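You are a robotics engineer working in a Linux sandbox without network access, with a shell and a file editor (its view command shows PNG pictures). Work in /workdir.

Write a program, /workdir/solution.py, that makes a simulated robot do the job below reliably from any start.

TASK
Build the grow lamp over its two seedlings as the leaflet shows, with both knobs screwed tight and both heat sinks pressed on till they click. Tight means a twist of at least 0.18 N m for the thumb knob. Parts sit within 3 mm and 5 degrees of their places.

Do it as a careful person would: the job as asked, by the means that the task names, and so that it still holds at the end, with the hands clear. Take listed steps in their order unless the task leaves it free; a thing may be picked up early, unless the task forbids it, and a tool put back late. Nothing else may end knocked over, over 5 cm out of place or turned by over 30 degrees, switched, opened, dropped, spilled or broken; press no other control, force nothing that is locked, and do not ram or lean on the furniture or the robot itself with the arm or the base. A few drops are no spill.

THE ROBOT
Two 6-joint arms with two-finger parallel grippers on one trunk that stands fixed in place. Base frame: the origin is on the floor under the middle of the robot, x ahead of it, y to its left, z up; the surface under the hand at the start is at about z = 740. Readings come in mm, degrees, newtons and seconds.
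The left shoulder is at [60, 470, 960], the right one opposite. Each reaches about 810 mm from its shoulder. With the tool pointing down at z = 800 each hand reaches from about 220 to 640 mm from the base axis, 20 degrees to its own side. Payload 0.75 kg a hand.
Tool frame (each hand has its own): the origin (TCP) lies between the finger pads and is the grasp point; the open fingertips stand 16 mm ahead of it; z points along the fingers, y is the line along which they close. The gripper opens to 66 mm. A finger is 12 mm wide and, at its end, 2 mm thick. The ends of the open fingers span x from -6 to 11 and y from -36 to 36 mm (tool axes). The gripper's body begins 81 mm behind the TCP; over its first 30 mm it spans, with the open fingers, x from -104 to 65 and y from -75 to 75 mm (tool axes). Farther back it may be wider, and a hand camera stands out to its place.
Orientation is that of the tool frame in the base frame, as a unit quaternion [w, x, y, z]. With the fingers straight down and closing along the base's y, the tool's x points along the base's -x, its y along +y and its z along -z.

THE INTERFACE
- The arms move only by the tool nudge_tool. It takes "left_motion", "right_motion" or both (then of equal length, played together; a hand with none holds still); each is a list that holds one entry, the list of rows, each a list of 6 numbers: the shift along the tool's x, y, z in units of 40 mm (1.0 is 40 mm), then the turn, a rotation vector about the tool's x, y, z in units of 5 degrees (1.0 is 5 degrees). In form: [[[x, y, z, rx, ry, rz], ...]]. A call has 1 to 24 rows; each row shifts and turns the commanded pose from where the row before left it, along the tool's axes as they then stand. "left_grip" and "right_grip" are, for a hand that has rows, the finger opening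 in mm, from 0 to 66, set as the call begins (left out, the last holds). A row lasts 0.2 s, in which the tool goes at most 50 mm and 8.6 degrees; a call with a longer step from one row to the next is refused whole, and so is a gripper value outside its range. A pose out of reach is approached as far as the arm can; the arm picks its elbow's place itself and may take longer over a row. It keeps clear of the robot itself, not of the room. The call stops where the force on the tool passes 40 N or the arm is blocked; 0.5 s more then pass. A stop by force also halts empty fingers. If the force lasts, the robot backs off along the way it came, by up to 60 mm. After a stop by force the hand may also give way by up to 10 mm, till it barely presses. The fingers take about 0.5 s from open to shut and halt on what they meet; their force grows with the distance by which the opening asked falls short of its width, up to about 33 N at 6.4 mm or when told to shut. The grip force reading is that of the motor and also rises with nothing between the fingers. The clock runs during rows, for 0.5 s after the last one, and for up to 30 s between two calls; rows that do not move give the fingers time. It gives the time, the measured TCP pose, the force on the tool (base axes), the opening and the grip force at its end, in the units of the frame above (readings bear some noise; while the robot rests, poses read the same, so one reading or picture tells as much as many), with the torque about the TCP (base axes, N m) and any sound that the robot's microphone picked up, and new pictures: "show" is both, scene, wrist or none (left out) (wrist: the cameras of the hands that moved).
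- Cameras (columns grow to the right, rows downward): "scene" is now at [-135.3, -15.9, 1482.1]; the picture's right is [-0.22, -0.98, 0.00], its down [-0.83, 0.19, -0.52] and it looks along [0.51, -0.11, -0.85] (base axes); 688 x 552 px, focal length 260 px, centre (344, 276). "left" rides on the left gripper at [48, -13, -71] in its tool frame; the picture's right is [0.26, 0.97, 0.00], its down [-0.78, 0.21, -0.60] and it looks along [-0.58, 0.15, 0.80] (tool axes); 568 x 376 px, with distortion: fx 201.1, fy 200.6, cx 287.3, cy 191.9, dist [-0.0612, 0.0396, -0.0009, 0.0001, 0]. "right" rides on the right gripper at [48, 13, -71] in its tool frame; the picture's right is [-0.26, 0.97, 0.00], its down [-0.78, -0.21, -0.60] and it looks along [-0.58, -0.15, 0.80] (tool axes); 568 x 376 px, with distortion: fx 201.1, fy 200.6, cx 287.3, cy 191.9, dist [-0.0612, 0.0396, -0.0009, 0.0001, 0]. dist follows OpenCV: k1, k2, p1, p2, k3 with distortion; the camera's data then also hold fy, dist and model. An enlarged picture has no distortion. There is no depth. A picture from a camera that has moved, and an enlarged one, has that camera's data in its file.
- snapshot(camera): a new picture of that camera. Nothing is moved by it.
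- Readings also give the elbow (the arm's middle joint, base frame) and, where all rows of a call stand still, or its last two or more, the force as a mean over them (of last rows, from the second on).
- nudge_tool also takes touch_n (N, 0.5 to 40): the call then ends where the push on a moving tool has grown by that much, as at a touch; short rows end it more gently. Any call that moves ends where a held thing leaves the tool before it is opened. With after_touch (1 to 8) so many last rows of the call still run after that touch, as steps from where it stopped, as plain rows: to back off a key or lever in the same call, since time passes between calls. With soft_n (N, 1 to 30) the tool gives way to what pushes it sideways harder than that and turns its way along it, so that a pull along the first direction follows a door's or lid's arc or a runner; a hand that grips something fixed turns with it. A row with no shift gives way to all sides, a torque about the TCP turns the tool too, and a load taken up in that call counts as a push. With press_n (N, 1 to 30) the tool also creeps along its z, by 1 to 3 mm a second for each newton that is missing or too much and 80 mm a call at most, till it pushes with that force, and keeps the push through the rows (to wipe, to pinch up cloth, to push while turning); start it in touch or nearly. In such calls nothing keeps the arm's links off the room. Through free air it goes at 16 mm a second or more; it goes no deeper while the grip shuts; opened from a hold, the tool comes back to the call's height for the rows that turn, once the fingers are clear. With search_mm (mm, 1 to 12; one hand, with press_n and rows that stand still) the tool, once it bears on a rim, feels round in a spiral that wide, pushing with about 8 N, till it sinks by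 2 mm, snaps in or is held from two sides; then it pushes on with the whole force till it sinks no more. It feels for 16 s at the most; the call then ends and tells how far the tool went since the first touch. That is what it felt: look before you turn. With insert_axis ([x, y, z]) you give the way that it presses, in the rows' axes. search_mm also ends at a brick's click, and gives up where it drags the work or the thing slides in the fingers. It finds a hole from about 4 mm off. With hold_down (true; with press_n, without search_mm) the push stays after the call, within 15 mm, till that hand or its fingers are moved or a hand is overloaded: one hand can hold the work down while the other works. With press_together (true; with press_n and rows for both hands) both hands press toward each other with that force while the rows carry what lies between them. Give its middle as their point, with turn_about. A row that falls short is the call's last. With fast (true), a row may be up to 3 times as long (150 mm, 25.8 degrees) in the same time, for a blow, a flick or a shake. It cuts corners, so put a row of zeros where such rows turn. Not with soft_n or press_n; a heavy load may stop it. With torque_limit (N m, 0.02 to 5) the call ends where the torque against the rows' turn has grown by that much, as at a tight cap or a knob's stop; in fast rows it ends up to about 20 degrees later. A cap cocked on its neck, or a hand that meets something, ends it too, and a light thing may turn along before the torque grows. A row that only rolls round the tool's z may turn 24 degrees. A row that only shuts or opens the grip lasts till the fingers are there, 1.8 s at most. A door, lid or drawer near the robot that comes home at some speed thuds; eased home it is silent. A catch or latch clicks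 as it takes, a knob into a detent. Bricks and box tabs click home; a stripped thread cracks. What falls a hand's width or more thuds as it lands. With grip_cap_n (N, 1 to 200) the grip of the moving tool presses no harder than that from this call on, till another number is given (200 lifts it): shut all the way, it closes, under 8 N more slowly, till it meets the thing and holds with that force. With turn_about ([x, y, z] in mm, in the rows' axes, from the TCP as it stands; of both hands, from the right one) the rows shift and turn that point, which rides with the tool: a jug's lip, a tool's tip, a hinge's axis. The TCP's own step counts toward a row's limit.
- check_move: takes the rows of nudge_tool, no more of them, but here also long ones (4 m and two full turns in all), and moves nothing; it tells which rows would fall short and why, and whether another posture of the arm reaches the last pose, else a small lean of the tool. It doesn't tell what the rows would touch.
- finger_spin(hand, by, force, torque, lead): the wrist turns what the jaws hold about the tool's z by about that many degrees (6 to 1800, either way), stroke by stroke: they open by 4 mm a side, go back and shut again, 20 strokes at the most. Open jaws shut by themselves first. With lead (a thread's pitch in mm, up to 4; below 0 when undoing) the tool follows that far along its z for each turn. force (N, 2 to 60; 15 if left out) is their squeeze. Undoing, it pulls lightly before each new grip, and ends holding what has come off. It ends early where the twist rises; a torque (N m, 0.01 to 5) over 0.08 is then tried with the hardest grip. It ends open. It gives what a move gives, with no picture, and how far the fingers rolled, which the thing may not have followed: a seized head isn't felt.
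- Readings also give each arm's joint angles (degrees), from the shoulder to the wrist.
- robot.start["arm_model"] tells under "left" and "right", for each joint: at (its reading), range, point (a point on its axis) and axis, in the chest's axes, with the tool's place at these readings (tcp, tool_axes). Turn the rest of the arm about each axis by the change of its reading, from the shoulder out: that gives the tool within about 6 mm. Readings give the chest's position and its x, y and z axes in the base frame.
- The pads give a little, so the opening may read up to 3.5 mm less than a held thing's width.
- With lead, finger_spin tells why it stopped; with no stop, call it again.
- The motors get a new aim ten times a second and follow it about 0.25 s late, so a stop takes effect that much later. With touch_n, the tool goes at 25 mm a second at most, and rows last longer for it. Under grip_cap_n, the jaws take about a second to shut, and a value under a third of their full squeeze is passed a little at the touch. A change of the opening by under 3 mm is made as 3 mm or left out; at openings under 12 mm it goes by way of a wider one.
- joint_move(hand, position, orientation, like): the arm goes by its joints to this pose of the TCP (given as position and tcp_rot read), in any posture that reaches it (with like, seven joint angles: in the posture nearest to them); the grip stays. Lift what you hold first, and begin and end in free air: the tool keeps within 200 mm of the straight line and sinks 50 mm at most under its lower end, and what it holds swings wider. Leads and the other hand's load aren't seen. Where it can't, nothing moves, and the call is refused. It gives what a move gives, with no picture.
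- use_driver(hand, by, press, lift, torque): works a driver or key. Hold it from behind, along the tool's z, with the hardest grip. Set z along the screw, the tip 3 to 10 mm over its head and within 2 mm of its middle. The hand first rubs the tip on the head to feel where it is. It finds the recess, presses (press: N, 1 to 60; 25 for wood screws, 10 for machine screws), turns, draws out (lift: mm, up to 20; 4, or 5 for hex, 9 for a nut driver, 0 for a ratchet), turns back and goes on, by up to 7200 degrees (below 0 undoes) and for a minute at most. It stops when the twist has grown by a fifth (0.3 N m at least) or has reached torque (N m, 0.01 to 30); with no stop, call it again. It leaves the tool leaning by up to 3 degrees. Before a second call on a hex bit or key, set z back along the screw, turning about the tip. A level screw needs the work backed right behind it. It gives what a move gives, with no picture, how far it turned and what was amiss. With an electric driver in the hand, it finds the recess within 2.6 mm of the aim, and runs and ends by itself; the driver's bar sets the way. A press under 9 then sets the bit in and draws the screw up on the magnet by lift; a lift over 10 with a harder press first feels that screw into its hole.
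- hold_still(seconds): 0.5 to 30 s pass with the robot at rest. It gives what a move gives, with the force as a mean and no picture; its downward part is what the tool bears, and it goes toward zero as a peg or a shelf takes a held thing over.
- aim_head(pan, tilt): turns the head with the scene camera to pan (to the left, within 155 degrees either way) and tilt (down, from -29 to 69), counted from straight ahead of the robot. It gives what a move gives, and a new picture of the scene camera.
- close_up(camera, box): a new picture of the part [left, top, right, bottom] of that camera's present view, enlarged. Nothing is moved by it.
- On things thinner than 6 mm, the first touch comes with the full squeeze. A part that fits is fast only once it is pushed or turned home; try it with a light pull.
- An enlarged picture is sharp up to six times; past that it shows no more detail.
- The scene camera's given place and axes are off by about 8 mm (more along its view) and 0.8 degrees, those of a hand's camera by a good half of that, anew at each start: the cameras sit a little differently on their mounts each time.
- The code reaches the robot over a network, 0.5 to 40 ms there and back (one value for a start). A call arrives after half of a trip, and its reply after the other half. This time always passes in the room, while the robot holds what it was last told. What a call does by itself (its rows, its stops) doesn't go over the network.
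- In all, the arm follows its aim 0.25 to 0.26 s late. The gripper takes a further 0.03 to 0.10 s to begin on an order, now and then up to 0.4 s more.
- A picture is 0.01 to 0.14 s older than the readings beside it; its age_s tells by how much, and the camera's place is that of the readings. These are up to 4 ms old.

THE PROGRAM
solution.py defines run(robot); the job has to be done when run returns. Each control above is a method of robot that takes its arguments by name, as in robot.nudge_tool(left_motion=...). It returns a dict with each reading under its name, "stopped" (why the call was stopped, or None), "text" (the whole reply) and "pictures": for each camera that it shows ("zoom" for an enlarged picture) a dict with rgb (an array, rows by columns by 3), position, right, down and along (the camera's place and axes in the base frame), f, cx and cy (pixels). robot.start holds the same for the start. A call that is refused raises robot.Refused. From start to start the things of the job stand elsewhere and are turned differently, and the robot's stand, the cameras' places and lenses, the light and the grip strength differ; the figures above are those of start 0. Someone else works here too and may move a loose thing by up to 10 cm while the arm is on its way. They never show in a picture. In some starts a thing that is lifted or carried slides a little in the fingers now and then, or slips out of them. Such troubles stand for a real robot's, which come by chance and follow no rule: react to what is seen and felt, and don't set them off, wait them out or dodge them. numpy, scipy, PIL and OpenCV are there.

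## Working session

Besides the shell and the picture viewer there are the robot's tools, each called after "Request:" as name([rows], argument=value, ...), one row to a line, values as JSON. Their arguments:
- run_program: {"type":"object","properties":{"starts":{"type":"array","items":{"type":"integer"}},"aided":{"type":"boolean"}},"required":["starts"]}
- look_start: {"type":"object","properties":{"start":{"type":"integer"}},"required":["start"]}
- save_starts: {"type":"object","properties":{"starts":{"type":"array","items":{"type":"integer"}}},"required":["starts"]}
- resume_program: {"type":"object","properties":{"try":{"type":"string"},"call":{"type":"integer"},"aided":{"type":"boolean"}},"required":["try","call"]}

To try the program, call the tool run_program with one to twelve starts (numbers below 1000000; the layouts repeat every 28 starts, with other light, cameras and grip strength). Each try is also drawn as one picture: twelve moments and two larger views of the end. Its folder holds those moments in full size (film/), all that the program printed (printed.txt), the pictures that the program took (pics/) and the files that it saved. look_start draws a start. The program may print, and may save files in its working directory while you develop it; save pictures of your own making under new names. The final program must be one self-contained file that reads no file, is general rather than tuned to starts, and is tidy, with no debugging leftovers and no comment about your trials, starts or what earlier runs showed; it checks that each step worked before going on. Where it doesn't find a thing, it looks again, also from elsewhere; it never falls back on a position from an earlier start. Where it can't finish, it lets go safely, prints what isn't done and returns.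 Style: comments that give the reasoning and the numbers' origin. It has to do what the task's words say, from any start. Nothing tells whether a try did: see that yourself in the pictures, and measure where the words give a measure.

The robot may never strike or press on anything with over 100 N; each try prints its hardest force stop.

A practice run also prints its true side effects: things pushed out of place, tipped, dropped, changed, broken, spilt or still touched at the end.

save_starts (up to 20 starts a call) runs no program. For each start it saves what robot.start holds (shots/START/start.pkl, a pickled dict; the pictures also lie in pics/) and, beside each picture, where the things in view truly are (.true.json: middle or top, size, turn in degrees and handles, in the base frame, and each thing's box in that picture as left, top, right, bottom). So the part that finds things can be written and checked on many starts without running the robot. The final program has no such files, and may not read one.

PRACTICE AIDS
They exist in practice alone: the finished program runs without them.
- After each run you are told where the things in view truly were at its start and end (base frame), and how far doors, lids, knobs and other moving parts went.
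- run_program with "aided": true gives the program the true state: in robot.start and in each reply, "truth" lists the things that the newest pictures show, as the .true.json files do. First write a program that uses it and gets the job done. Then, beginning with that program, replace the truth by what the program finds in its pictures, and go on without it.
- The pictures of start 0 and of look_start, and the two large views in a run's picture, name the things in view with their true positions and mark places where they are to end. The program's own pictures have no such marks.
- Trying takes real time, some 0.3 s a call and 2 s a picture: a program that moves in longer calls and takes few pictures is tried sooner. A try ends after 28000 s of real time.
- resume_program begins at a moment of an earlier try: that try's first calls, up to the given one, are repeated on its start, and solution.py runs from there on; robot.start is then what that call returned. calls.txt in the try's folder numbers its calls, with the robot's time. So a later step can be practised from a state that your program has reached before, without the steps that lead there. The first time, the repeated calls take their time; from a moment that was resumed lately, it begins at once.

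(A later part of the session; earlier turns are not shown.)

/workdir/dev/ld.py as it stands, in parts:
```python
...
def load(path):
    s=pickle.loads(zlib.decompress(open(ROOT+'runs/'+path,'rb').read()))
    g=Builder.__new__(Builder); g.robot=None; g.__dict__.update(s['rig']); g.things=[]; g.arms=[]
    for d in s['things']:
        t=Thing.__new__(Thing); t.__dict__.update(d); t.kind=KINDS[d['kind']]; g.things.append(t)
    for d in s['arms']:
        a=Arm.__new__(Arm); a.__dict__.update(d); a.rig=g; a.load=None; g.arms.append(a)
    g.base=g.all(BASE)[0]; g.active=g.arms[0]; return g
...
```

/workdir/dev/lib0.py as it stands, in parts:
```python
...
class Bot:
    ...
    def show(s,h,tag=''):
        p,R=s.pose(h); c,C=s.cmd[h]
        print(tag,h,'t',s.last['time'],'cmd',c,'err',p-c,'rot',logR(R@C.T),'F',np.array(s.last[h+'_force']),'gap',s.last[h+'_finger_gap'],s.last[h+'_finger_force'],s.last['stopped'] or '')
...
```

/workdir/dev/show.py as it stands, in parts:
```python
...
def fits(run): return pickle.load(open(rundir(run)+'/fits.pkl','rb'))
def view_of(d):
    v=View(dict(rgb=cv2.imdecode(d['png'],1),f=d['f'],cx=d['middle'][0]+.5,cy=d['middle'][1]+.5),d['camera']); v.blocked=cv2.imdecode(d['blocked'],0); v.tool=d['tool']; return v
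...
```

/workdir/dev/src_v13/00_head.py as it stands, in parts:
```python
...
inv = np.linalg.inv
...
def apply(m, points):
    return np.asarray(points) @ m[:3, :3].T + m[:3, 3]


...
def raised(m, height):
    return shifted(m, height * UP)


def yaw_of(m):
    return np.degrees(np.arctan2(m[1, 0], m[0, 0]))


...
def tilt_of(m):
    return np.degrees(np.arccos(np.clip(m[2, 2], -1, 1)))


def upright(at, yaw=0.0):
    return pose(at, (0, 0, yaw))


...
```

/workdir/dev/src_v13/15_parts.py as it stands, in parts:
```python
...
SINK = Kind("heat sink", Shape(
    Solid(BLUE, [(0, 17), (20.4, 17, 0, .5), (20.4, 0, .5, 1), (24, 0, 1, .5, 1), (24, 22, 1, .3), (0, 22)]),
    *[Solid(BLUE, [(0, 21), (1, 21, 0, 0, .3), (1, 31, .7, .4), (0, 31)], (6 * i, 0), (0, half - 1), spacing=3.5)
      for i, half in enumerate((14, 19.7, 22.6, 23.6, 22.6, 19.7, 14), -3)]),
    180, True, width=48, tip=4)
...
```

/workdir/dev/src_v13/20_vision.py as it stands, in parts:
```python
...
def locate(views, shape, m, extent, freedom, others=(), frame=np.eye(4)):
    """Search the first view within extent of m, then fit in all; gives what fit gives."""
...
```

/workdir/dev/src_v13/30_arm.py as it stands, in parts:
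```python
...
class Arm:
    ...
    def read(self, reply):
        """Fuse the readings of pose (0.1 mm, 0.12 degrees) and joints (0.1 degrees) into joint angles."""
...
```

```bash
cd /workdir; cat src/55_handling.py
```

```text
# ---------------------------------------------------------------- picking and placing

class Handler(Planner):
    """Picks parts up and puts them in their places, looking before and after each contact."""

    sought = None

    def sight(self, arm, thing, sink=3.0, tilt=0.7, least=SEEN):
        """Measure a part with the hand's camera; tells whether it stands about where it was thought to."""
        kind = thing.kind
        reach, spin = (8, 8) if thing.measured else (14, 12 if kind.radius > 40 else 90)
        spin = min(90 if kind is KNOB else spin, kind.symmetry / 2)
        view = self.view(arm, apply(thing.pose, kind.shape.hull), reach + 3)
        m, share, _ = locate([view], kind.shape, thing.pose, (reach, reach, sink, 0, 0, spin),
                             (5, 5, sink / 2, tilt, tilt, 5 if spin else 0.01), self.others(thing))
        if share > least:
            thing.pose, thing.measured = m, True
        return share > least

    def sight_load(self, arm):
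        """Measure how the load lies in the fingers; it may have slid or swung between the pads."""
        thing, kind = arm.load, arm.load.kind
        hull = apply(thing.pose, kind.shape.hull)
        view = self.view(arm, np.vstack([hull, hull - (kind.slide + 5) * UP]), 5)
        held, pads = view.tool @ arm.hold, upright(apply(view.tool, (0, 0, 9)), yaw_of(view.tool))
        spin = 12 if kind in (KNOB, SINK) else 0  # these two may turn as the fingers shut
        # The fingers' gap shows that it is there, so a poorer match will do against a background of its colour.
        best = 0.7 * SEEN
        for swing in (0, -8, 8, -16, 16, -24, 24):
            for slide in (0, *np.arange(5, kind.slide + 11, 6), -5):
                m = pads @ pose(by=(0, swing, 0)) @ inv(pads) @ raised(held, -slide)
                found, share, _ = locate([view], kind.shape, m, (3.5, 2.5, 3.5, 0, 4, spin),
                                         (3, 2, 3, 1, 5, 3 if kind.symmetry else .01), frame=inv(m) @ pads)
                # A swing is rare, and it fits part of a round outline by chance: it must match clearly better.
                share -= 0.008 * max(0, norm(turn_of(inv(held[:3, :3]) @ found[:3, :3])[:2]) - 3)
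                if share > best:
                    arm.hold, best = inv(view.tool) @ found, share + 0.04
                if best > 0.84:
                    break
            if best > 0.6 and swing >= 0:
                break
        thing.pose = arm.tool @ arm.hold

    def sight_mark(self, arm, place, mark, kind, earlier=()):
        """Measure the place with the camera that measures the part, so that their errors cancel.

        Earlier views from elsewhere are fitted along with this one. Gives the view if the mark was seen.
        """
        hull, focus, found = apply(mark.pose, mark.kind.shape.hull), place.focus(mark), []
        frame = inv(mark.pose) @ upright(focus, yaw_of(mark.pose))
        for reach, spin in ((4, 2 * (mark.kind is BAR)), (12, 5 * mark.kind.keyed)):
            view = self.view(arm, hull[norm(hull - focus, axis=1) < kind.surround], reach + 1)
            freedom = (3, 3, 1.5, .4, .4, 1 + spin if mark.kind.symmetry else .01)
            m, share, _ = locate([view], mark.kind.shape, mark.pose, (reach, reach, 2, 0, 0, spin), freedom,
                                 self.others(mark), frame)
            found.append((share, m, view))
            if share > SEEN + 0.1:
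                break
        share, m, view = max(found, key=lambda match: match[0])
        if share < SEEN:
            return None
        if earlier:
            m = fit([view, *earlier], mark.kind.shape, m, freedom, others=self.others(mark), frame=frame)[0]
        if norm((m - mark.pose)[:2, 3]) > 6:
            self.move_lamp(mark.pose, m)
        mark.pose, mark.seen_from = m, norm(view.camera[:3, 3] - focus)
        return view

    def approach(self, arm, thing, tool):
        """Go over the thing and measure it. One that is not there is searched for, and False is given."""
        self.travel(arm, raised(tool, thing.kind.hover))
        # A part that was shifted along itself or overturned still matches in part. So a fair match counts only
        # where the part has just been searched for, or where leaves may hide it.
        fresh, self.sought = self.sought is thing.kind, None
        least = SEEN if fresh or thing.kind is POT else SEEN + 0.2
        propped = thing.kind.proper in self.fallen and thing.at[2] > TABLE + 3
        if self.sight(arm, thing, 6, 3, least) if propped else self.sight(arm, thing, least=least):
            return True
        self.sought, self.phantoms = thing.kind, self.phantoms + (thing,) * fresh
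        self.forget(thing)
        self.survey(thing.at)
        return False

    def reach_down(self, arm, kind, tool):
        """From over a part down to its grip."""
        arm.glide(raised(tool, kind.hover - 6), side=1.2, spin=1.5)
        arm.line(raised(tool, 4), 10)
        # A stretched arm may stay this high by friction alone. Each further move puts the aim more right.
        for _ in range(3):
            if arm.tool[2, 3] > tool[2, 3] + 10 and arm.push > 9:
                break
            arm.line(tool)
            if abs(arm.tool[2, 3] - tool[2, 3]) < 1.5:
                break
        if arm.tool[2, 3] > tool[2, 3] + 6:
            raise Trouble(f"the fingers met something over the {kind.name}")

    def shut(self, arm, kind, force):
        gap = arm.grip(0, force, 4)
        if not kind.width - 4.5 < gap < kind.width + 2:
            raise Trouble(f"the fingers shut to {gap} mm on the {kind.name}")

    def pick(self, arm, thing, grip):
        """Take the thing with that grip. Gives False, with nothing touched, if it stands otherwise than planned."""
        kind, planned, guessed = thing.kind, thing.pose, not thing.measured
        arm.opening = kind.opening
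        if not self.approach(arm, thing, kind.stance(planned) @ kind.grip(*grip)):
            return False
        turned = wrap(yaw_of(thing.pose) - yaw_of(planned))
        if kind.keyed and abs(turned) > 6:
            return False
        tool = kind.stance(thing.pose) @ kind.grip(grip[0] - turned * (not kind.keyed), *grip[1:])
        # The head's camera places things only to some millimetres, which is too coarse for a narrow squeeze.
        # A post is left out: from the side, its turn and its distance can't be told apart.
        for other in self.loose(POT, KNOB, SHADE, MODULE, SINK):
            if not other.measured and in_way(apply(tool, gripper_points(kind.opening)), other, 15):
                guessed |= self.sight(arm, other)
        if guessed and self.strain(arm, tool, kind.opening, self.ground(thing), kind.hover) == np.inf:
            return False
        self.reach_down(arm, kind, tool)
        self.shut(arm, kind, kind.force)
        # The fingers centre the part between them.
        arm.load, arm.hold, arm.source, arm.width = thing, inv(arm.tool) @ thing.pose, (thing.pose, grip), kind.width
        arm.hold[1, 3] -= apply(arm.hold, inv(thing.pose)[:3] @ np.append(tool[:3, 3], 1))[1]
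        arm.line(raised(arm.tool, 30), 10, 0)
        return True

    def let_go(self, arm, kind):
        """Ease off, open, and rise clear of the part."""
        arm.relax()
        arm.load = None
        arm.grip(kind.opening, rows=2)
        arm.line(raised(arm.tool, kind.hover), 12)

    def peeks(self, arm, place, mark, tool):
        """Three unlike poses near the place from which the camera sees that mark past the load, the best first."""
        ground, thing, clear = self.ground(), arm.load, place.clear + arm.load.kind.slide
        level, focus = upright(tool[:3, 3], yaw_of(tool)), place.focus(mark)
        found = [(-np.inf, raised(tool, clear + 20))]
        # The bar hides its far stud till the hand goes towards that or swings the bar aside.
        # The camera of a leant hand looks nearly level, and sees what is below only from farther back.
        far, lean = apply(inv(level), focus)[0] * (thing.kind is BAR), 180 - tilt_of(tool)
        backs = np.arange(min(far, 0) - 25, max(far, 2 * lean) + 26, 25)
        for back, aside, above, swing in itertools.product(backs, (-50, -25, 0, 25, 50), (20, 35),
                                                           (0, -30, 30) if abs(far) > 70 else (0,)):
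            m = shifted(swivel(tool[:3, 3], swing) @ tool, level[:3, :3] @ (back, aside, clear + above))
            if arm.slack(m) < 0 or ground.headroom(self.body(arm, arm.angles(m), arm.gap))[0] < 8:
                continue
            view = self.masked(View(arm.lens, m @ arm.mount), arm, m)
            edges = view.outline(mark.kind.shape, mark.pose, [(thing.kind.shape, m @ arm.hold)])[0]
            seen = edges.weight[norm(apply(mark.pose, edges.at) - focus, axis=1) < thing.kind.surround].sum()
            found.append((np.log(1 + seen * view.scale(focus)) - norm([back, aside, above, 3 * swing]) / 250, m))
        chosen = []
        for _, m in sorted(found, key=lambda option: -option[0]):
            if all(span_of(m, other) > 45 for other in chosen):
                chosen.append(m)
        return chosen[:3]

    def sight_place(self, arm, place, tool, looks):
        """Measure the load, and each mark of its place from that many sides; the nearest mark comes last."""
        views = []
        for mark in sorted(place.marks, key=lambda mark: -norm(place.focus(mark) - tool[:3, 3])):
            views = []
            for m in self.peeks(arm, place, mark, tool):
                if len(views) < looks:
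                    self.travel(arm, m)
                    self.sight_load(arm)
                    views += filter(None, [self.sight_mark(arm, place, mark, arm.load.kind, views)])
        if not views:
            raise Trouble(f"the place for the {arm.load.kind.name} is not seen")

    def put(self, arm, place, grip):
        """Bring the load into its place, with that grip's heading; it is still held afterwards."""
        kind = arm.load.kind
        # The load's turn at its place follows from how it lies in the fingers.
        turned = wrap(grip[0] - heading_of(inv(arm.hold)))
        turned = np.round(turned / kind.symmetry) * kind.symmetry if kind.keyed and place.carrier else turned

        def seated():
            return place.pose @ upright((0, 0, 0), turned) @ inv(arm.hold)

        if not place.carrier:
            self.travel(arm, raised(seated(), 20 + kind.slide))
            self.sight_load(arm)
            arm.line(raised(seated(), 12))
            if self.lower(arm, place, seated(), 12) > 7:
                self.clutter[norm(MAP_POINTS - place.at, axis=2) < 20] = TABLE + 30
                raise Trouble(f"the {kind.name} does not come down on the table")
            return
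        for attempt in range(4):
            # One look leaves the distance in doubt, so there are two if it wasn't enough.
            self.sight_place(arm, place, seated(), 2 if attempt else 1)
            if self.feel_in(arm, place, seated, attempt):
                return
        raise Trouble(f"the {kind.name} does not go in")

    def feel_in(self, arm, place, seated, attempt):
        """Try the spot that was measured, then a spiral round it; tells whether the load went in."""
        kind, least, enough = arm.load.kind, -np.inf, place.depth / 2
        if kind.thread:
            # A knob slides on by only 3 mm, too little to tell by sight alone. So its height on top of the stud
            # is felt first: off its bore, along the line of the pads, which keep it from tipping.
            top = self.tap(arm, place, seated() @ pose((0, 6 * (-1) ** attempt, 0)))
            least, enough = kind.thread / 2, kind.thread + np.clip(top - kind.thread - 1.6, 0, 2.4)
            self.back_off(arm, place, top)
        for i, radius in enumerate((0, 1.0, 1.3, 1.6, 1.9, 2.2)):
            angle, tool = 2.4 * (7 * attempt + i), seated()  # the golden angle spreads the tries evenly
            twist = 0.5 * radius * kind.per_mm * np.sin(1.7 * angle) * (kind in (SAUCER, POST, BAR))
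            aside = radius * np.array([np.cos(angle), np.sin(angle), 0])
            height = self.tap(arm, place, shifted(swivel(tool[:3, 3], twist) @ tool, aside))
            if least < height < enough:
                return True
            self.back_off(arm, place, height)
        return False

    def back_off(self, arm, place, height):
        arm.line(raised(arm.tool, max(place.depth + 12 - height, 12)), 8, 0)
        self.sight_load(arm)

    def lower(self, arm, place, tool, level):
        """From that level over the tool's pose, lower the load till it is held up; gives its height over its seat."""
        seat = (tool @ arm.hold)[2, 3]
        height = arm.load.at[2] - seat
        while level > -9:
            # The arm presses with 2 N for each mm that it stays behind, so steps are short near the rim and the seat.
            before, step = height, 7 if 8 < height < place.depth - 4 else 4
            level -= step
            arm.line(raised(tool, level), 3, 0)
            height = arm.load.at[2] - seat
            if height > level + 2.5 and (height > before - step / 3 or height < 1.5 or arm.push > 22):
                break
        return height

    def tap(self, arm, place, tool):
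        """Bring the load straight down on its place once; gives how high over its seat it then is."""
        load, level = arm.load, place.depth + 4
        if norm((arm.tool - tool)[:2, 3]) > 8:
            arm.line(raised(tool, max(place.clear + 18, (arm.true_pose(arm.plan) - tool)[2, 3] - 10)))
            arm.line(raised(tool, level + 10))
        arm.glide(raised(tool, level), arm.hold[:3, 3], 0.6, 0.5 * load.kind.per_mm)
        height = self.lower(arm, place, tool, level)
        # The bar swings between the pads if only one end finds its stud, and a knob's slide in them would mislead.
        if load.kind is KNOB or load.kind is BAR and height < place.depth - 4:
            self.sight_load(arm)
            ends = np.outer((-1, 1), (STUD * (load.kind is BAR), 0, 0))
            height = apply(load.pose, ends)[:, 2].max() - place.pose[2, 3]
        return height

    def sits(self, arm, thing, place):
        """Whether the part that was just let go is seen seated in its place."""
        # It is sought as it was last held, and then upright at the height of its seat.
        for thing.pose in (thing.pose, upright((*thing.at[:2], place.pose[2, 3]), yaw_of(thing.pose))):
            if self.sight(arm, thing, sink=6, tilt=3):
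                break
        else:
            self.forget(thing)
            raise Trouble(f"the {thing.kind.name} is not seen where it was put")
        # A part that looks amiss gets a second chance, with its place measured from this very pose.
        for again in (False, True):
            for mark in place.marks * again:
                self.sight_mark(arm, place, mark, thing.kind)
            miss = inv(place.pose) @ thing.pose
            askew = abs(wrap(yaw_of(miss), thing.kind.symmetry)) if thing.kind.keyed and place.carrier else 0
            if norm(miss[:2, 3]) < 4 and miss[2, 3] < 3 and max(tilt_of(miss), askew) < 3.5:
                return True
        return False
```

```bash
cd /workdir; cat src/60_job.py
```

```text
# ---------------------------------------------------------------- the job

PITCH = 1.2  # of the studs' thread (mm a turn)
FREE_RUN = 2145  # degrees; the thread is six turns deep, so no knob meets the bar sooner
NIP = 12  # degrees; fingers that slip much farther than this on a seated knob roll off it and drag the lamp
TIGHT = 0.2  # N m beyond the friction; the task asks for 0.18


class Builder(Handler):
    """Builds the lamp in the leaflet's order."""

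    def stroke(self, arm, knob, tool, span, force=20):
        """Grip the knob with the hand at tool, turn it clockwise by up to span, let go and come back.

        Near its seat it is watched nip by nip. Gives the number of the nip at which it stayed behind, or 0.
        """
        axis, start, angle, nips, stalled = knob.at, knob.turned, 0, 0, False

        def joints(angles):
            """The hand follows the thread, and presses by 3 mm till that has caught."""
            return [arm.angles(raised(swivel(axis, -angle) @ tool, -PITCH * angle / 360 - 3 * (start < 300)))
                    for angle in angles]

        self.shut(arm, KNOB, force)
        while angle + NIP <= span and not stalled:
            step = np.clip(FREE_RUN - knob.turned, NIP, min(135, span - angle))
            arm.follow(joints(np.linspace(angle, angle + step, int(step / 8) + 2)), 40, 0)
            angle, knob.turned = angle + step, knob.turned + step
            knob.pose = expected = raised(swivel(axis, -step) @ knob.pose, -PITCH * step / 360)
            knob.twists.append(arm.twist)
            if knob.turned > FREE_RUN:
                nips += 1
                stalled = not self.sight(arm, knob) or wrap(yaw_of(knob.pose) - yaw_of(expected), 45) > NIP / 2
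        arm.relax()
        arm.grip(42)
        # An upright hand only turns its last joint, and may do that fast.
        fast = bool(tilt_of(tool) > 177)
        arm.follow(joints(np.linspace(angle, 0, 28)), 110 if fast else 35, fast=fast)
        return nips * stalled

    def screw(self, knob, place):
        """Run a knob down its stud till it stays behind the fingers and needs enough twist; tells if it is on."""
        cost, *choice = cheapest((cost + 500 / span, arm, grip, span) for arm in self.arms
                                 for cost, grip, span in self.strokes(arm, knob, place))
        if cost == np.inf:
            raise Trouble("no hand can turn the knob")
        arm, grip, span = choice
        arm.opening, stalls, tight = KNOB.opening, 0, False

        def centred():
            """The hand's pose for a stroke, from a new look. A knob that is missed twice has come off."""
            if not self.sight(arm, knob, sink=4, tilt=2):
                if not knob.measured:
                    self.forget(knob)
                knob.measured = False
                raise Trouble("the knob is not seen on its stud")
            return upright(knob.at, yaw_of(place.pose)) @ KNOB.grip(*grip)

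        self.travel(arm, raised(upright(knob.at, yaw_of(place.pose)) @ KNOB.grip(*grip), KNOB.hover))
        self.reach_down(arm, KNOB, centred())
        while not tight and stalls < 5 and knob.turned < FREE_RUN + 1080:
            tool = centred()
            if norm((arm.tool - tool)[:3, 3]) > 2:
                arm.glide(tool, side=1.2, spin=3)
            # Squeezed with 20 N the knob slips at about 0.3 N m; each new grip on a stalled one is harder.
            nip = self.stroke(arm, knob, tool, span, 20 + 4 * stalls)
            stalls = stalls + 1 if nip == 1 else min(nip, 1)
            tight = stalls > 1 and max(knob.twists[-stalls:]) - np.median(knob.twists) > TIGHT
        self.let_go(arm, KNOB)
        # A knob that has not sunk after all those turns has not caught the thread, and is put on anew.
        knob.fitted = bool(stalls or knob.at[2] < place.pose[2, 3] + KNOB.thread - 2)
        self.doubts += ["a knob may not be tight"] * (knob.fitted and not tight)
        return knob.fitted

    def visit(self, sink, kind):
        """Bring the handier hand over a heat sink on the lamp and measure that; gives the arm and its grip's pose."""
        cost, *choice = self.best_grip(kind, sink.pose, self.ground(sink))
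        if cost == np.inf:
            raise Trouble("no hand reaches the heat sink")
        arm, grip = choice
        arm.opening = kind.opening
        self.travel(arm, raised(standing(sink.pose) @ kind.grip(*grip), kind.hover))
        if kind is SINK and not self.sight(arm, sink):
            raise Trouble("the heat sink is not seen on the lamp")
        return arm, standing(sink.pose) @ kind.grip(*grip)

    def straighten(self, sink, bar):
        """Check that the fins run across the bar, and turn the heat sink with its shade if they don't."""
        for tries_left in (2, 1, 0):
            arm, tool = self.visit(sink, SINK)
            self.sight(arm, bar)
            # Half of the 5 degrees that are allowed is left for the error of this measurement.
            if abs(wrap(yaw_of(bar.pose) - yaw_of(sink.pose), 180)) < 2.5:
                return True
            if tries_left:
                self.reach_down(arm, SINK, tool)
                self.shut(arm, SINK, 15)
                self.sight(arm, sink)
                askew = wrap(yaw_of(bar.pose) - yaw_of(sink.pose), 180)
                arm.line(swivel(sink.at, askew) @ arm.true_pose(arm.plan), 5, 0)
                self.let_go(arm, SINK)
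        self.doubts.append("a heat sink's fins may be askew")
        return True

    def press(self, sink):
        """Push a heat sink straight down, harder and harder, till it snaps."""
        arm, tool = self.visit(sink, FINS)
        arm.glide(raised(tool, 5), side=1.2, spin=3)
        arm.line(raised(tool, -2), 3, 0)
        seat, tip, drift = arm.tool, (0, 0, 16), np.zeros(3)
        for force in range(10, 54, 4):
            # The joints are springs of unlike stiffness; each is led by just what it bears under an upright force.
            joints, axes, here = arm.chain(arm.q + arm.zero)
            torques = np.cross(axes, apply(here, tip) - joints) @ UP * -force / 1000
            miss = apply(here, tip) - apply(seat, tip)
            drift = (drift - 0.5 * miss) * (1, 1, 0) + miss * UP
            lead = arm.angles(shifted(seat, drift)) + np.degrees(torques / STIFFNESS)
            if arm.follow(np.linspace(arm.plan, lead, 3)[1:], None, 0) or self.snapped or norm(miss) > 8:
                break
        arm.relax()
        arm.line(raised(arm.tool, FINS.hover + 5), 8, 0)
        if not self.snapped:
            raise Trouble("the heat sink has not snapped on")
        return True

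    def carry(self, thing, arm, grip, place, end):
        """Take the thing to a place; tells whether it is there."""
        if not self.pick(arm, thing, grip):
            return False
        self.snapped = False
        self.put(arm, place, end)
        if thing.kind.thread and place.carrier:
            # A first stroke starts the thread. From then on the knob is not lifted: that would pull the post out.
            arm.load, thing.fitted, thing.turned = None, True, 0
            self.stroke(arm, thing, arm.tool, 45)
        self.let_go(arm, thing.kind)
        return thing.fitted or self.snapped or self.sits(arm, thing, place)

    def set_aside(self, thing, taboo=np.zeros((0, 3))):
        starts = {arm: self.grips(arm, thing.kind, thing.pose, self.ground(thing)) for arm in self.arms}
        cost, *move = self.plan_aside(thing, starts, taboo)
        if cost < np.inf:
            self.carry(thing, *move)
        return cost < np.inf

    def right(self, thing):
        """Make the next move that stands a fallen part up again; tells whether there is one."""
        cost, *move = self.plan_righting(thing)
        if cost == np.inf:
            return False
        arm, grip, kind, change, spot = move
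        if self.pick(arm, thing, grip):
            thing.kind, arm.hold = kind, arm.hold @ inv(change)
            thing.pose, grip = arm.tool @ arm.hold, (heading_of(inv(arm.hold)), np.nan, 0)
            arm.source = spot.pose, grip
            self.put(arm, spot, grip)
            self.let_go(arm, kind)
            # It may roll or wobble as it is let go, and the turn of its fins or lobes is not known.
            thing.pose, thing.measured = upright((*thing.at[:2], TABLE), yaw_of(thing.pose)), False
        return True

    def drag(self, bar, arm, tools):
        """Pull the bar along with the shut fingers in one of its big holes, then find it anew."""
        planned = bar.pose
        arm.opening = 0.0
        if not self.approach(arm, bar, tools[0]) or span_of(planned, bar.pose) > 8:
            return
        first, last = (shifted(m, (bar.pose - planned)[:3, 3] * (1, 1, 0)) for m in (tools[0], tools[-1]))
        self.reach_down(arm, BAR, first)
        arm.line(last, 8, 0)
        arm.line(between(last, first, 1 / len(tools)), 8, 0)
        arm.line(raised(arm.tool, BAR.hover), 10, 0)
        self.forget(bar)
        self.survey(last[:3, 3])

    def make_room(self, things, coming=(), gone=()):
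        """Do the next thing that brings one of these parts within reach: set a neighbour aside, or drag it."""
        cost, *way = cheapest((*self.plan_room(thing, coming, gone), thing) for thing in things)
        if cost < np.inf:
            aside, taboo, drag, thing = way
            if not aside:
                return self.drag(thing, *drag)
            if any(self.set_aside(other, taboo) for other in sorted(aside, key=lambda other: -other.kind.height)):
                return None
        for thing in things:
            if not thing.measured:
                self.phantoms += (thing,)
                self.forget(thing)
        raise Trouble(f"no grip reaches the {things[0].kind.name}")

    def free_bar(self):
        """Work towards a grip on the bar that will still be possible beside pots and posts; tells if there is one."""
        coming, gone = self.lamp()[:4], self.loose(POT, POST)
        for bar in self.loose(BAR):
            if self.best_grip(BAR, bar.pose, self.ground(bar, *gone, coming=coming))[0] == np.inf:
                self.make_room([bar], coming, gone)
                return False
        return True

    def open_up(self):
        """Fetch one part out that the standing lamp would shut in; tells whether none is left."""
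        lamp = self.lamp()
        for thing in self.loose(KNOB, SHADE, MODULE, SINK):
            now, later = (self.best_grip(thing.kind, thing.pose, self.ground(thing, coming=coming))[0]
                          for coming in ((), lamp))
            if later > max(4.5, now + 1.5) and self.set_aside(thing):
                return False
        return True

    def fit_one(self, kind, place):
        """Make the next move that gets a part of this kind into the place; gives the part once it is there."""
        if not self.loose(kind, *kind.falls):
            self.fallen += (kind,)
            raise Trouble(f"no loose {kind.name} is to be seen")
        cost, *move = cheapest((*self.plan(thing, place), thing) for thing in self.loose(kind))
        if cost == np.inf:
            return self.make_room(self.loose(kind, *kind.falls))
        arm, grip, target, end, thing = move
        if self.carry(thing, arm, grip, target, end) and target is place:
            thing.fitted = True
            return thing
        return None

    def fasten(self, place):
        """Make the next move that gets a knob onto this stud and tight; tells whether it is."""
        for knob in self.all(KNOB):
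            if knob.fitted and norm((knob.pose - place.pose)[:2, 3]) < STUD:
                return self.screw(knob, place)
        self.fit_one(KNOB, place)
        return False

    def recover(self):
        """After a mishap: get clear, set down what is still held, and see where everything stands."""
        self.call("hold_still", seconds=1)
        for arm in self.arms:
            arm.plan = arm.q  # a move may have been cut short
            if arm.lost_load():
                self.things.remove(arm.load)
                self.fallen += (arm.load.kind.proper,)
                arm.load = None
            if not arm.load and 3 < arm.gap < 60:
                arm.grip(min(66, arm.gap + 12))
        arm = self.active
        near = arm.tool[:3, 3]
        if arm.slack(raised(arm.tool, 40)) > -2:
            arm.line(raised(arm.tool, 40), 10, 0)
        if thing := arm.load:
            source, grip = arm.source
            cost, *move = self.plan_aside(thing, {arm: {grip: 0}})
            self.put(arm, *move[2:] if cost < np.inf else (Place(None, source[:3, 3], yaw=yaw_of(source)), grip))
            self.let_go(arm, thing.kind)
            if not self.sight(arm, thing, sink=6, tilt=3):
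                self.forget(thing)
        self.survey(near)

    def persist(self, step, *arguments):
        """Repeat a step till it gives a result; a mishap is put right and the step taken up again."""
        mishaps, upset = 0, False
        for _ in range(25):
            try:
                if upset:
                    self.recover()
                    upset = False
                if any(self.right(thing) for thing in self.things if thing.kind is not thing.kind.proper):
                    continue
                if result := step(*arguments):
                    return result
            except Trouble as trouble:
                mishaps, upset = mishaps + 1, True
                if mishaps > 4:
                    raise
                print("Mishap:", trouble)
        raise Trouble("the same step is tried over and over")

    def mount(self, kind, place):
        return self.persist(self.fit_one, kind, place)

    def build(self):
        """The leaflet's steps. Each place is given in its carrier's frame, with the depth to which the part sinks."""
        sides = (1, -1)
        saucer = self.mount(SAUCER, Place(self.base, (0, 0, PLATE), 6))
        self.persist(self.free_bar)
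        for side in sides:
            self.mount(POT, Place(saucer, (side * HOLE, 0, 2.5), 10))
        self.persist(self.open_up)
        posts = [self.mount(POST, Place(self.base, (side * STUD, 0, PLATE), 38 - PLATE)) for side in sides]
        bar = self.mount(BAR, Studs(posts))
        for post in posts:
            self.persist(self.fasten, Place(post, (0, 0, SHOULDER + BAR_TOP), POST_TOP - SHOULDER - BAR_TOP))
        shades = [self.mount(SHADE, Place(bar, (side * HOLE, 0, -12), 26)) for side in sides]
        for shade in shades:
            self.mount(MODULE, Place(shade, (0, 0, 37), 7))
        for shade in shades:
            sink = self.mount(SINK, Place(shade, (0, 0, 37), 7, over=11, guide=bar))
            if not self.snapped:
                self.persist(self.press, sink)
        for sink in self.all(SINK):
            self.persist(self.straighten, sink, bar)

    def withdraw(self):
        """Leave the work with empty hands, well clear of it."""
        try:
            if any(arm.load for arm in self.arms):
                self.recover()
            for arm in self.arms:
                self.park(arm)
        except Trouble as trouble:
            print("Not done: getting the hands clear;", trouble)


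def run(robot):
    """Build the lamp, get the hands clear, and say what is left undone."""
    builder = Builder(robot)
    try:
        builder.prepare()
        builder.build()
    except Trouble as trouble:
        print("Giving up:", trouble)
    builder.withdraw()
    undone = builder.doubts + [f"{left} x {kind.name} not fitted" for kind, count in STOCK.items() if kind is not HOLDER
                               for left in [count - sum(thing.fitted for thing in builder.all(kind))] if left]
    print("Not done: " + "; ".join(undone) if undone else "The lamp is built.")
```

```bash
cd /workdir; export OMP_NUM_THREADS=1; python3 dev/show.py 040_start95 171 172 193 195 216 217 259 280 283; python3 - <<'E'
import pickle,numpy as np
L=pickle.load(open('/workdir/runs/040_start95/log.pkl','rb'))
for i in range(719,765):
    n,k,r,a=L[i]
    print(i+1,n,len(k['left_motion'][0]) if 'left_motion' in k else '',k.get('left_grip'),r.get('time'),r.get('left_position'),r.get('left_force'),r.get('left_finger_gap'),r.get('left_finger_force'),r.get('stopped'),r.get('heard'))
E
```

```text
720 close_up  None None None None None None None None
721 nudge_tool 5 66.0 1220.5 [299.6, -143.9, 795.5] [0.9, -2.3, 3.3] 65.5 0.1 None None
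722 nudge_tool 6 66.0 1222.2 [299.4, -140.7, 789.4] [-7.6, 16.2, 1.5] 65.5 0.1 None None
723 nudge_tool 6 66.0 1223.9 [298.6, -143.8, 791.5] [-3.2, 11.5, 2.4] 65.5 0.1 None None
724 nudge_tool 6 66.0 1225.6 [298.8, -142.8, 791.8] [-3.6, 9.1, 3.9] 65.5 0.0 None None
725 nudge_tool 5 66.0 1227.2 [301.3, -145.4, 765.8] [-3.9, 9.1, 2.6] 65.5 0.0 None None
726 nudge_tool 2 66.0 1228.1 [302.6, -148.0, 765.4] [-7.0, 18.0, 3.9] 65.5 0.0 None None
727 nudge_tool 1 66.0 1228.8 [302.2, -146.9, 760.3] [3.3, -7.8, 1.9] 65.5 0.0 None None
728 nudge_tool 4 0.0 1230.4 [302.2, -146.6, 759.8] [4.5, -9.6, 3.4] 46.0 33.2 None None
729 nudge_tool 5 0.0 1231.9 [303.2, -145.9, 789.3] [1.8, -2.1, -5.5] 45.6 32.0 None None
730 nudge_tool 16 0.0 1236.2 [448.9, -5.0, 983.2] [11.3, -18.2, 4.0] 44.5 33.3 None None
731 nudge_tool 1 0.0 1236.9 [449.8, -3.8, 984.4] [9.0, -17.8, 3.9] 44.5 32.8 None None
732 close_up  None None None None None None None None
733 close_up  None None None None None None None None
734 close_up  None None None None None None None None
735 nudge_tool 7 0.0 1246.5 [417.6, -20.5, 977.2] [9.2, -13.6, 1.0] 44.5 33.2 None None
736 nudge_tool 1 0.0 1247.2 [412.7, -23.5, 977.2] [0.7, 0.4, -5.0] 44.5 33.0 None None
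737 close_up  None None None None None None None None
738 close_up  None None None None None None None None
739 nudge_tool 7 0.0 1256.7 [425.9, 9.3, 985.4] [-2.0, -11.3, 3.1] 44.5 33.1 None None
740 nudge_tool 4 0.0 1258.1 [436.9, 16.9, 979.2] [-1.5, -9.7, 19.5] 44.5 33.0 None None
741 nudge_tool 5 0.0 1259.6 [444.5, 18.5, 979.2] [1.3, -11.4, 26.8] 44.5 33.7 None None
742 hold_still  None 1261.1 [444.6, 18.6, 979.1] [1.0, -10.4, 26.3] 44.5 32.8 None None
743 nudge_tool 6 0.0 1262.8 [454.7, 28.0, 1014.8] [-11.0, 12.7, -5.7] 44.5 33.6 None thud
744 nudge_tool 17 0.0 1270.6 [315.6, 20.5, 789.1] [-3.0, 5.5, 15.0] 44.5 33.1 None None
745 nudge_tool 1 0.0 1271.3 [315.7, 20.3, 789.0] [-2.8, 5.1, 14.1] 44.5 33.0 None None
746 close_up  None None None None None None None None
747 nudge_tool 6 0.0 1280.5 [315.5, 19.5, 789.0] [6.3, -8.0, 4.7] 44.5 32.5 None None
748 nudge_tool 2 0.0 1281.5 [315.0, 17.9, 788.0] [4.3, 4.2, 20.1] 44.5 33.3 None None
749 hold_still  None 1283.0 [314.9, 17.8, 787.9] [4.7, 3.8, 18.9] 44.5 32.5 None None
750 nudge_tool 7 0.0 1284.9 [314.8, 24.9, 816.3] [1.1, -2.3, -5.9] 44.5 32.5 None None
751 nudge_tool 13 0.0 1291.7 [302.8, -142.3, 784.0] [-1.1, 2.3, 8.3] 44.5 32.4 None None
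752 close_up  None None None None None None None None
753 nudge_tool 7 0.0 1300.5 [301.5, -144.0, 781.5] [-0.2, -0.4, 13.5] 44.5 33.0 None None
754 nudge_tool 2 0.0 1301.4 [301.6, -144.0, 781.4] [3.2, -7.4, 21.0] 44.5 33.4 None None
755 hold_still  None 1303.0 [301.6, -143.9, 781.4] [3.3, -7.9, 21.2] 44.5 33.0 None None
756 nudge_tool 7 0.0 1304.9 [301.0, -134.9, 799.2] [-1.7, 0.1, -5.0] 44.5 32.8 None None
757 nudge_tool 24 0.0 1313.6 [329.7, 115.2, 866.8] [6.0, -8.8, -1.8] 44.5 32.5 None None
758 nudge_tool 12 0.0 1316.5 [301.6, 219.7, 781.6] [-0.8, -0.6, 7.4] 44.5 32.8 None None
759 nudge_tool 1 0.0 1317.3 [301.9, 219.5, 781.5] [0.0, 1.0, 12.7] 44.5 32.7 None None
760 close_up  None None None None None None None None
761 nudge_tool 7 0.0 1325.9 [299.6, 215.6, 782.8] [-5.0, 5.8, 3.0] 44.5 32.4 None None
762 nudge_tool 2 0.0 1326.8 [299.9, 216.3, 782.3] [-5.2, 6.5, 12.7] 44.5 32.6 None None
763 nudge_tool 2 0.0 1327.8 [300.8, 215.7, 780.1] [-2.4, 3.8, 14.2] 44.5 33.2 None None
764 nudge_tool 2 0.0 1328.7 [301.2, 215.8, 779.3] [-3.5, 2.8, 22.8] 44.5 32.1 None None
765 nudge_tool 1 0.0 1329.4 [301.0, 215.8, 779.5] [0.0, -4.5, 4.7] 44.5 32.2 None None
```

View /workdir/pics/a.png

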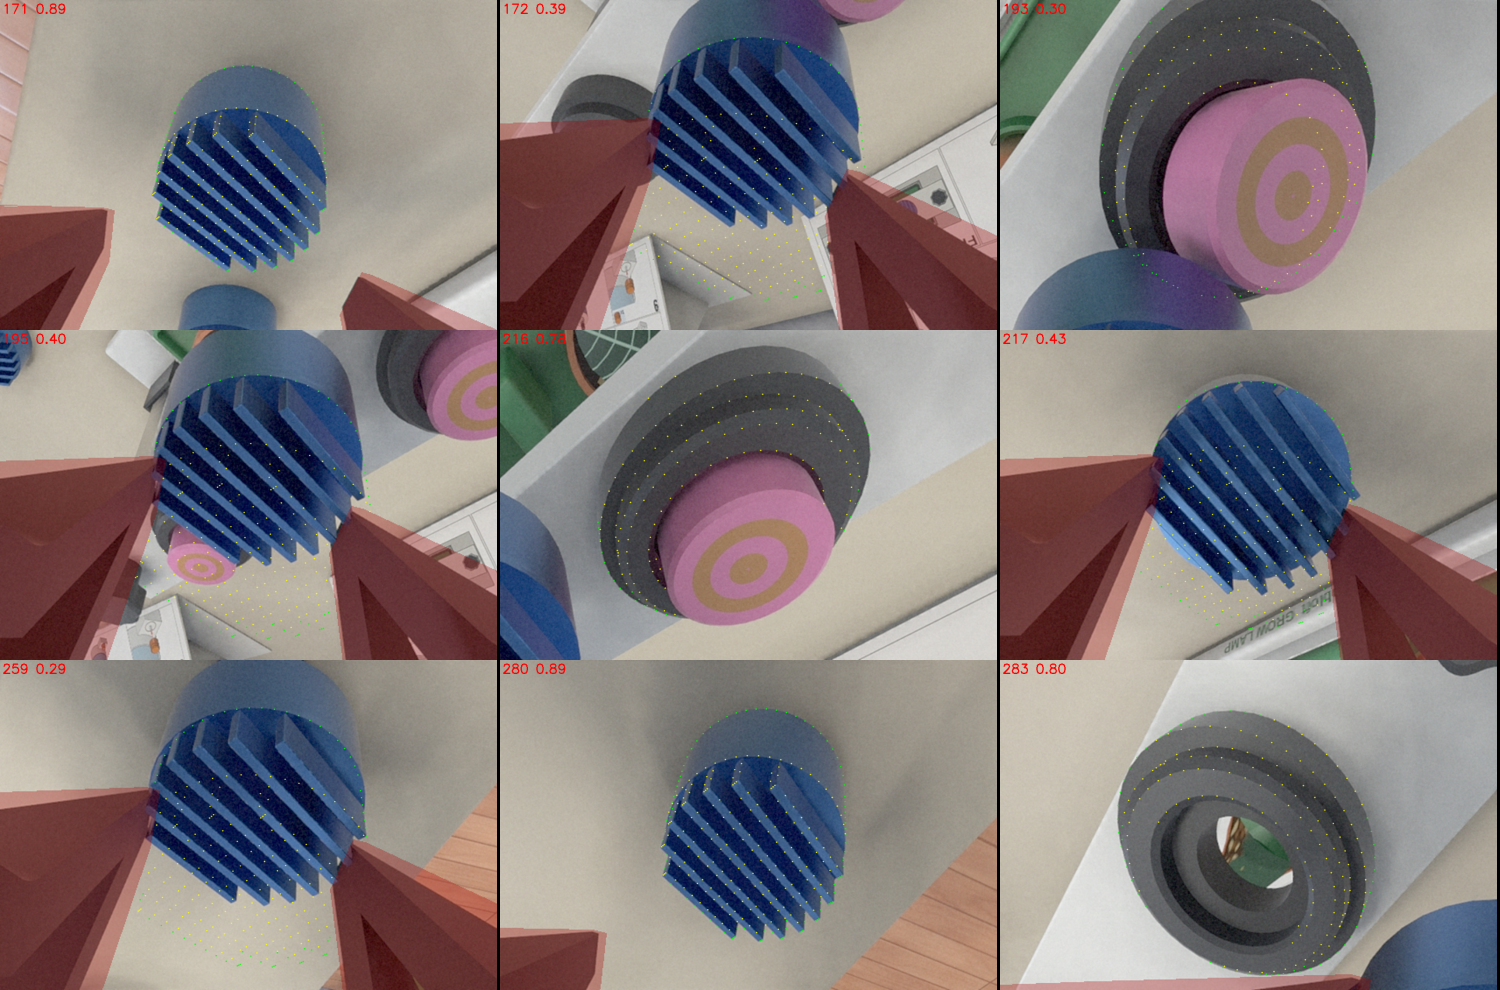

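```bash
cd /workdir; cat src/15_parts.py
```

```text
# ---------------------------------------------------------------- the parts (sizes measured in close-ups)

HOLE, STUD = 52.0, 118.0  # from the lamp's middle to its big holes and to its posts
PLATE, SHOULDER, POST_TOP, BAR_TOP = 14.5, 140.0, 164.0, 14.0


class Kind:
    """A sort of part: its shape, and how it is gripped.

    symmetry is the turn that leaves it looking the same (0: round); keyed says that its turn counts at its
    place. tip is the lowest height on it that the fingertips may go to; headings and offsets list the grips.
    bulk is a solid that takes room but is not fitted in pictures. fill is how much of the part's picture must
    have its colour; thread how far it has to be screwed down.
    Any part may slide 10 mm in the fingers and still be held, and one that is gripped low by slide mm more.
    """

    def __init__(self, name, shape, symmetry=0, keyed=False, width=0.0, tip=0.0, headings=range(0, 360, 15),
                 offsets=(0,), force=200, bulk=None, fill=0.5, thread=0.0, slide=0.0):
        self.name, self.shape, self.symmetry, self.keyed = name, shape, symmetry, keyed
        self.width, self.tip, self.headings, self.offsets, self.force = width, tip, headings, offsets, force
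        self.bulk = [apply(shape.frame, solid.hull) for solid in shape.solids + ((bulk,) if bulk else ())]
        self.extra, self.falls = bulk, []  # falls: the kinds that stand for this one lying or upturned
        # For one of those: the upright kind, the kind after a quarter turn, and the grip's place along its x.
        self.proper, self.next, self.waist = self, None, 0.0
        self.height = max(hull[:, 2].max() for hull in self.bulk)
        self.radius = norm(shape.hull[:, :2], axis=1).max()
        self.fill, self.thread, self.slide = fill, thread, slide
        self.opening = min(66.0, width + 20)
        self.hover = self.height - tip + 12  # how far above the grip the open fingers are clear of it
        self.per_mm = np.degrees(1 / max(shape.high[0], 25))  # the turn that moves its ends by 1 mm
        self.surround = 35 if name == "bar" else shape.high[0] * 1.25 + 15  # how much round its place is looked at

    def grip(self, heading, lean, offset=0.0):
        """The tool's pose in the part's frame. The pads bear 9 mm ahead of the TCP and end 16 mm ahead of it."""
        c, s = np.cos(np.radians(lean)), np.sin(np.radians(lean))
        return (upright((self.waist, 0, 0), heading)
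                @ tool_pose((-offset - 9 * s, 0, self.tip + 16 * c + 6 * abs(s)), 0, lean))

    def stance(self, m):
        """The pose by which a part seen at m is gripped: a tilt of a few degrees is more likely an error of sight."""
        pivot = pose((self.waist, 0, self.tip))
        return m if tilt_of(m) > 4 else standing(m @ pivot) @ inv(pivot)

    def may_lie(self, tilt, level, width):
        """Add a way in which the part comes to rest after a fall, tipped by tilt towards its x, as a kind of its own.

        It is then gripped at that level of its axis, where it has that width.
        """
        frame = pose(by=(0, tilt, 0)) @ pose((0, 0, -self.shape.high[2] / 2))
        frame = raised(frame, -apply(frame, self.shape.hull)[:, 2].min())
        waist, _, height = apply(frame, (0, 0, level))
        sideways = tilt < 180
        kind = Kind(self.name, Shape(*self.shape.solids, frame=frame), 360 * sideways, sideways, width,
                    max(height - 9, 2.5), range(0, 360, 180 if sideways else 15), force=self.force, bulk=self.extra,
                    fill=self.fill)
        # A quarter turn stands a lying part up, and lays an upturned one on its side.
        kind.proper, kind.waist, kind.next = self, waist, self if sideways else self.falls[0]
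        self.falls.append(kind)

    def tipping(self, heading, lean):
        """This lying kind's frame within that of the next, once the hand has swung from that lean to the other side."""
        return self.next.shape.frame @ inv(self.shape.frame) @ upright((0, 0, 0), 180 * (lean > 0) - heading)


BASE = Kind("base", Shape(
    Solid(WHITE, [(0, 0), (3.6, 0), (6, 2.4, .4), (6, PLATE - 2.4, .4), (3.6, PLATE, .4), (0, PLATE)],
          core=(130, 44), spacing=6),
    Solid(WHITE, [(5.8, 14), (9, 14), (9, 20.5, .2, .2), (5.8, 20.5, .2, .3)], core=(90, 33), spacing=6),
    *[Solid(BLACK, [(10.3, 10), (14.3, 10), (14.3, PLATE, 1, 1, 1), (14.3, 38, 1, .5), (12.3, 38, 0, .3),
                    (10.3, 36, 0, .3)], (x, 0), (0, 0)) for x in (-STUD, STUD)]), 180)

SAUCER = Kind("saucer", Shape(
    Solid(GREEN, [(0, 0), (7.3, 0), (8, 1, 1), (8, 12.2, 1), (7.2, 13, 1), (5.3, 13, 0, .3), (5.3, 2.5), (0, 2.5)],
          core=(87, 30), spacing=4),
    *[Solid(GREEN, [(21.4, 2.5, 0, .2), (24, 2.5, 0, .2), (24, 12.5, .7, .7), (21.4, 12.5, .7, .7)], (x, 0))
      for x in (-HOLE, HOLE)],
    Solid(GREEN, [(0, 2.5), (6, 2.5), (6, 33.3, .4, .3), (0, 34)], core=(0, 9.5))),
    180, True, width=12, tip=14, headings=(90, 270))

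# Only the pot is fitted in pictures, but its leaves take room. It is thin plastic, so the grip is capped.
POT = Kind("pot", Shape(
    Solid(CLAY, [(0, 0), (20.1, 0, 1, 0, 1), (24.3, 38.5), (26.2, 38.5, 1, .3, 1), (26.2, 50.5, 1, .5),
                 (24.1, 50.5, 0, 1), (24.1, 46), (0, 46)])),
    width=52.4, tip=33, force=15, fill=0.12, bulk=Solid(GREEN, [(0, 50), (30, 50), (30, 80), (0, 80)]))

POST = Kind("post", Shape(
    Solid(STEEL, [(0, 0), (9.7, .3, 1, .5), (10, 1, 0, 0, .5), (10, SHOULDER - 1), (9.7, SHOULDER - .3, 1, .5),
                  (9, SHOULDER), (0, SHOULDER)], core=(0, 0), bevel=0.28),
    Solid(STEEL, [(0, SHOULDER), (3.9, SHOULDER, 0, 0, .5), (3.9, 162, .3, 0, .5), (2.95, POST_TOP, 1, .5),
                  (0, POST_TOP)], spacing=1.2)),
    90, True, width=20, tip=105, headings=(0, 90, 180, 270), slide=22)

HOLDER = Kind("post holder", Shape(
    Solid(WOOD, [(0, 0), (5, 0, 1), (5, 10, 1, .3), (0, 10)], core=(17, 53), spacing=4),
    *[Solid(WOOD, [(11.7, 9), (16.7, 9, 0, 0, .5), (16.7, 28, .5, .5), (11.7, 28, 0, .7)], (0, y), (0, 0))
      for y in (-33, 33)]), 180, fill=0.3)

BAR_BORES = [(sign * x, 0, r) for sign in (-1, 1) for x, r in ((HOLE, 18.2), (STUD, 4.2))]
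BAR = Kind("bar", Shape(
    Solid(WHITE, [(0, 0), (5, 0, .7, 0, .5), (5, BAR_TOP, .7, .3), (0, BAR_TOP)], core=(129, 21), spacing=5),
    *[Solid(WHITE, [(r, 0, .3, .3), (r + 2, 0), (r + 2, BAR_TOP), (r, BAR_TOP, 1, 1)], (x, y), spacing=1 + r / 12)
      for x, y, r in BAR_BORES], bores=BAR_BORES),
    180, True, width=52, tip=1.5, headings=(0, 180), offsets=(0, 30, 60, 90))

KNOB = Kind("knob", Shape(
    Solid(BLACK, [(4.2, 0, 0, .7), (9, 0, 1, .5, 1), (9, 15), (4.2, 15)], spacing=1.5),
    Solid(BLACK, [(0, 13.5), (13.8, 13.5, 1, .2), (13.8, 24.8, 1, .2), (12.6, 26, 1, .2), (0, 26)],
          spacing=1.2, lobes=0.7)),
    45, width=28.5, tip=11, thread=7)

SHADE = Kind("shade", Shape(
    Solid(BLACK, [(14, 0, 0, .5), (16.4, 0, 1), (17.9, 1.5, 1, 0, 1), (17.9, 26), (23, 26, 1, .2, 1), (23, 37, 1, .4),
                  (20, 37, 0, .2, 1), (20, 42.5, 1, .2), (18.5, 44, 1, .4), (14.5, 44, 0, .3), (13.3, 42.8, 0, .3),
                  (13.3, 36), (8.8, 36, .5, .3), (8.8, 26, .5, .3)])),
    width=46, tip=27.5)

MODULE = Kind("light module", Shape(
    Solid(PINK, [(0, 0), (12, 0, 1), (13, 1, 1, 0, 1), (13, 17, 1, .2), (12, 18, 1, .2), (9, 18, 0, 1),
                 (6, 18, 0, 1), (3, 18, 0, 1), (0, 18)], spacing=2)),
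    width=26, tip=9)

SINK = Kind("heat sink", Shape(
    Solid(BLUE, [(0, 17), (20.4, 17, 0, .5), (20.4, 0, .5, 1), (24, 0, 1, .5, 1), (24, 22, 1, .3), (0, 22)]),
    *[Solid(BLUE, [(0, 21), (1, 21, 0, 0, .3), (1, 31, .7, .4), (0, 31)], (6 * i, 0), (0, half - 1), spacing=3.5)
      for i, half in enumerate((14, 19.7, 22.6, 23.6, 22.6, 19.7, 14), -3)]),
    180, True, width=48, tip=4)

# The tilts follow from the edges on which each profile can rest.
POT.may_lie(81, 44, 52.4)
POST.may_lie(90, 105, 20)
SHADE.may_lie(78.3, 31.5, 46)
SHADE.may_lie(180, 12, 35.8)
KNOB.may_lie(90, 19.5, 28.5)
KNOB.may_lie(68, 19.5, 28.5)
KNOB.may_lie(180, 6, 18)
MODULE.may_lie(90, 12, 26)
MODULE.may_lie(180, 9, 26)
SINK.may_lie(90, 14, 48)
SINK.may_lie(180, 11, 48)

# The shut fingertips press on top of the fins, across them so that they can't wedge between two.
FINS = Kind("heat sink", SINK.shape, width=-20, tip=31,
            headings=[h % 360 for h in range(-45, 226, 15) if not 45 < h < 135])

# Sections of one finger: z, x from and to, y from and to (outwards from its pad); tool axes.
FINGER = [(17, -6.5, 7.5, 0, 3), (-25, -17, 19, 1.5, 20), (-50, -24, 26, 3, 29), (-64, -28, 30, 4, 31)]


def finger_sections(gap, side):
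    return np.array([[(x, side * (gap / 2 + y), z) for x in (x0, x1) for y in (y0, y1)]
                     for z, x0, x1, y0, y1 in FINGER], float)


def grid(*spans, pitch=14.0):
    """Points that fill a box."""
    return np.array(list(itertools.product(*[np.linspace(a, b, int(np.ceil((b - a) / pitch)) + 1) for a, b in spans])))


# The gripper behind its fingers, with some room to spare: finger rail, camera bracket, camera, motor.
BODY = np.vstack([grid((-36, 36), (-80, 80), (-74, -74)), grid((-24, 24), (-80, 80), (-112, -112)),
                  grid((-109, -36), (-48, 48), (-76, -76)), grid((-109, -109), (-48, 48), (-140, -90)),
                  grid((40, 70), (-36, 36), (-60, -60)), grid((72, 72), (-36, 36), (-115, -74)),
                  grid((45, 45), (-42, 42), (-225, -120))])


def gripper_points(gap):
    """The fingers' last 6 mm are left out: they go close to the table, whose height is known only that well."""
    corners = np.array([finger_sections(gap, side) for side in (-1, 1)])
    fingers = np.linspace(corners[:, :-1], corners[:, 1:], 4).reshape(-1, 3)
    return np.vstack([np.minimum(fingers, (np.inf, np.inf, 10)), BODY])


class Thing:
    """A part as last seen."""

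    def __init__(self, kind, m):
        self.kind, self.pose = kind, m
        self.measured = self.fitted = False  # seen by a hand's camera; built in
        self.seen_from = 1000.0  # the camera's distance when it was last measured as a place for another part
        self.turned, self.twists = 0, []  # how far a knob has been screwed, and the twists felt on the way

    @property
    def at(self):
        return self.pose[:3, 3]
```

```bash
cd /workdir; export OMP_NUM_THREADS=1; cat > dev/t1.py <<'E'
exec(open('/workdir/dev/show.py').read().split("if __name__")[0])
F=fits('040_start95')
for i in (172,195,217,238,259):
    d=F[i]; v=view_of(d); pads=upright(apply(v.tool,(0,0,9)),yaw_of(v.tool)); out=[]
    for slide in range(0,32,5):
        m=raised(d['ref'],-slide)
        f,share,_=locate([v],SINK.shape,m,(3.5,2.5,3.5,0,4,12),(3,2,3,1,5,3),frame=inv(m)@pads)
        out.append('%d:%.2f(%.1f,%.0f)'%(slide,share,f[2,3]-d['ref'][2,3],tilt_of(f)))
    print(i,out)
E
python3 dev/t1.py
```

```text
172 ['0:0.39(-1.2,3)', '5:0.35(-1.5,6)', '10:0.44(-16.6,1)', '15:0.93(-22.4,6)', '20:0.84(-22.4,6)', '25:0.94(-22.4,6)', '30:0.94(-22.5,6)']
195 ['0:0.40(0.0,4)', '5:0.38(-2.8,0)', '10:0.28(-17.4,9)', '15:0.93(-21.2,4)', '20:0.96(-21.3,4)', '25:0.95(-21.3,4)', '30:0.36(-24.6,0)']
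217 ['0:0.43(-4.5,1)', '5:0.47(-5.7,7)', '10:0.27(-15.0,4)', '15:0.26(-16.4,4)', '20:0.31(-16.2,3)', '25:0.21(-25.5,7)', '30:0.21(-28.7,5)']
238 ['0:0.35(0.2,1)', '5:0.32(-4.2,4)', '10:0.86(-16.7,5)', '15:0.88(-16.7,5)', '20:0.90(-16.8,5)', '25:0.90(-16.9,5)', '30:0.30(-26.4,1)']
259 ['0:0.29(-0.6,2)', '5:0.26(-8.9,1)', '10:0.83(-16.5,2)', '15:0.83(-16.5,2)', '20:0.83(-16.5,2)', '25:0.70(-17.2,2)', '30:0.36(-25.8,3)']
```

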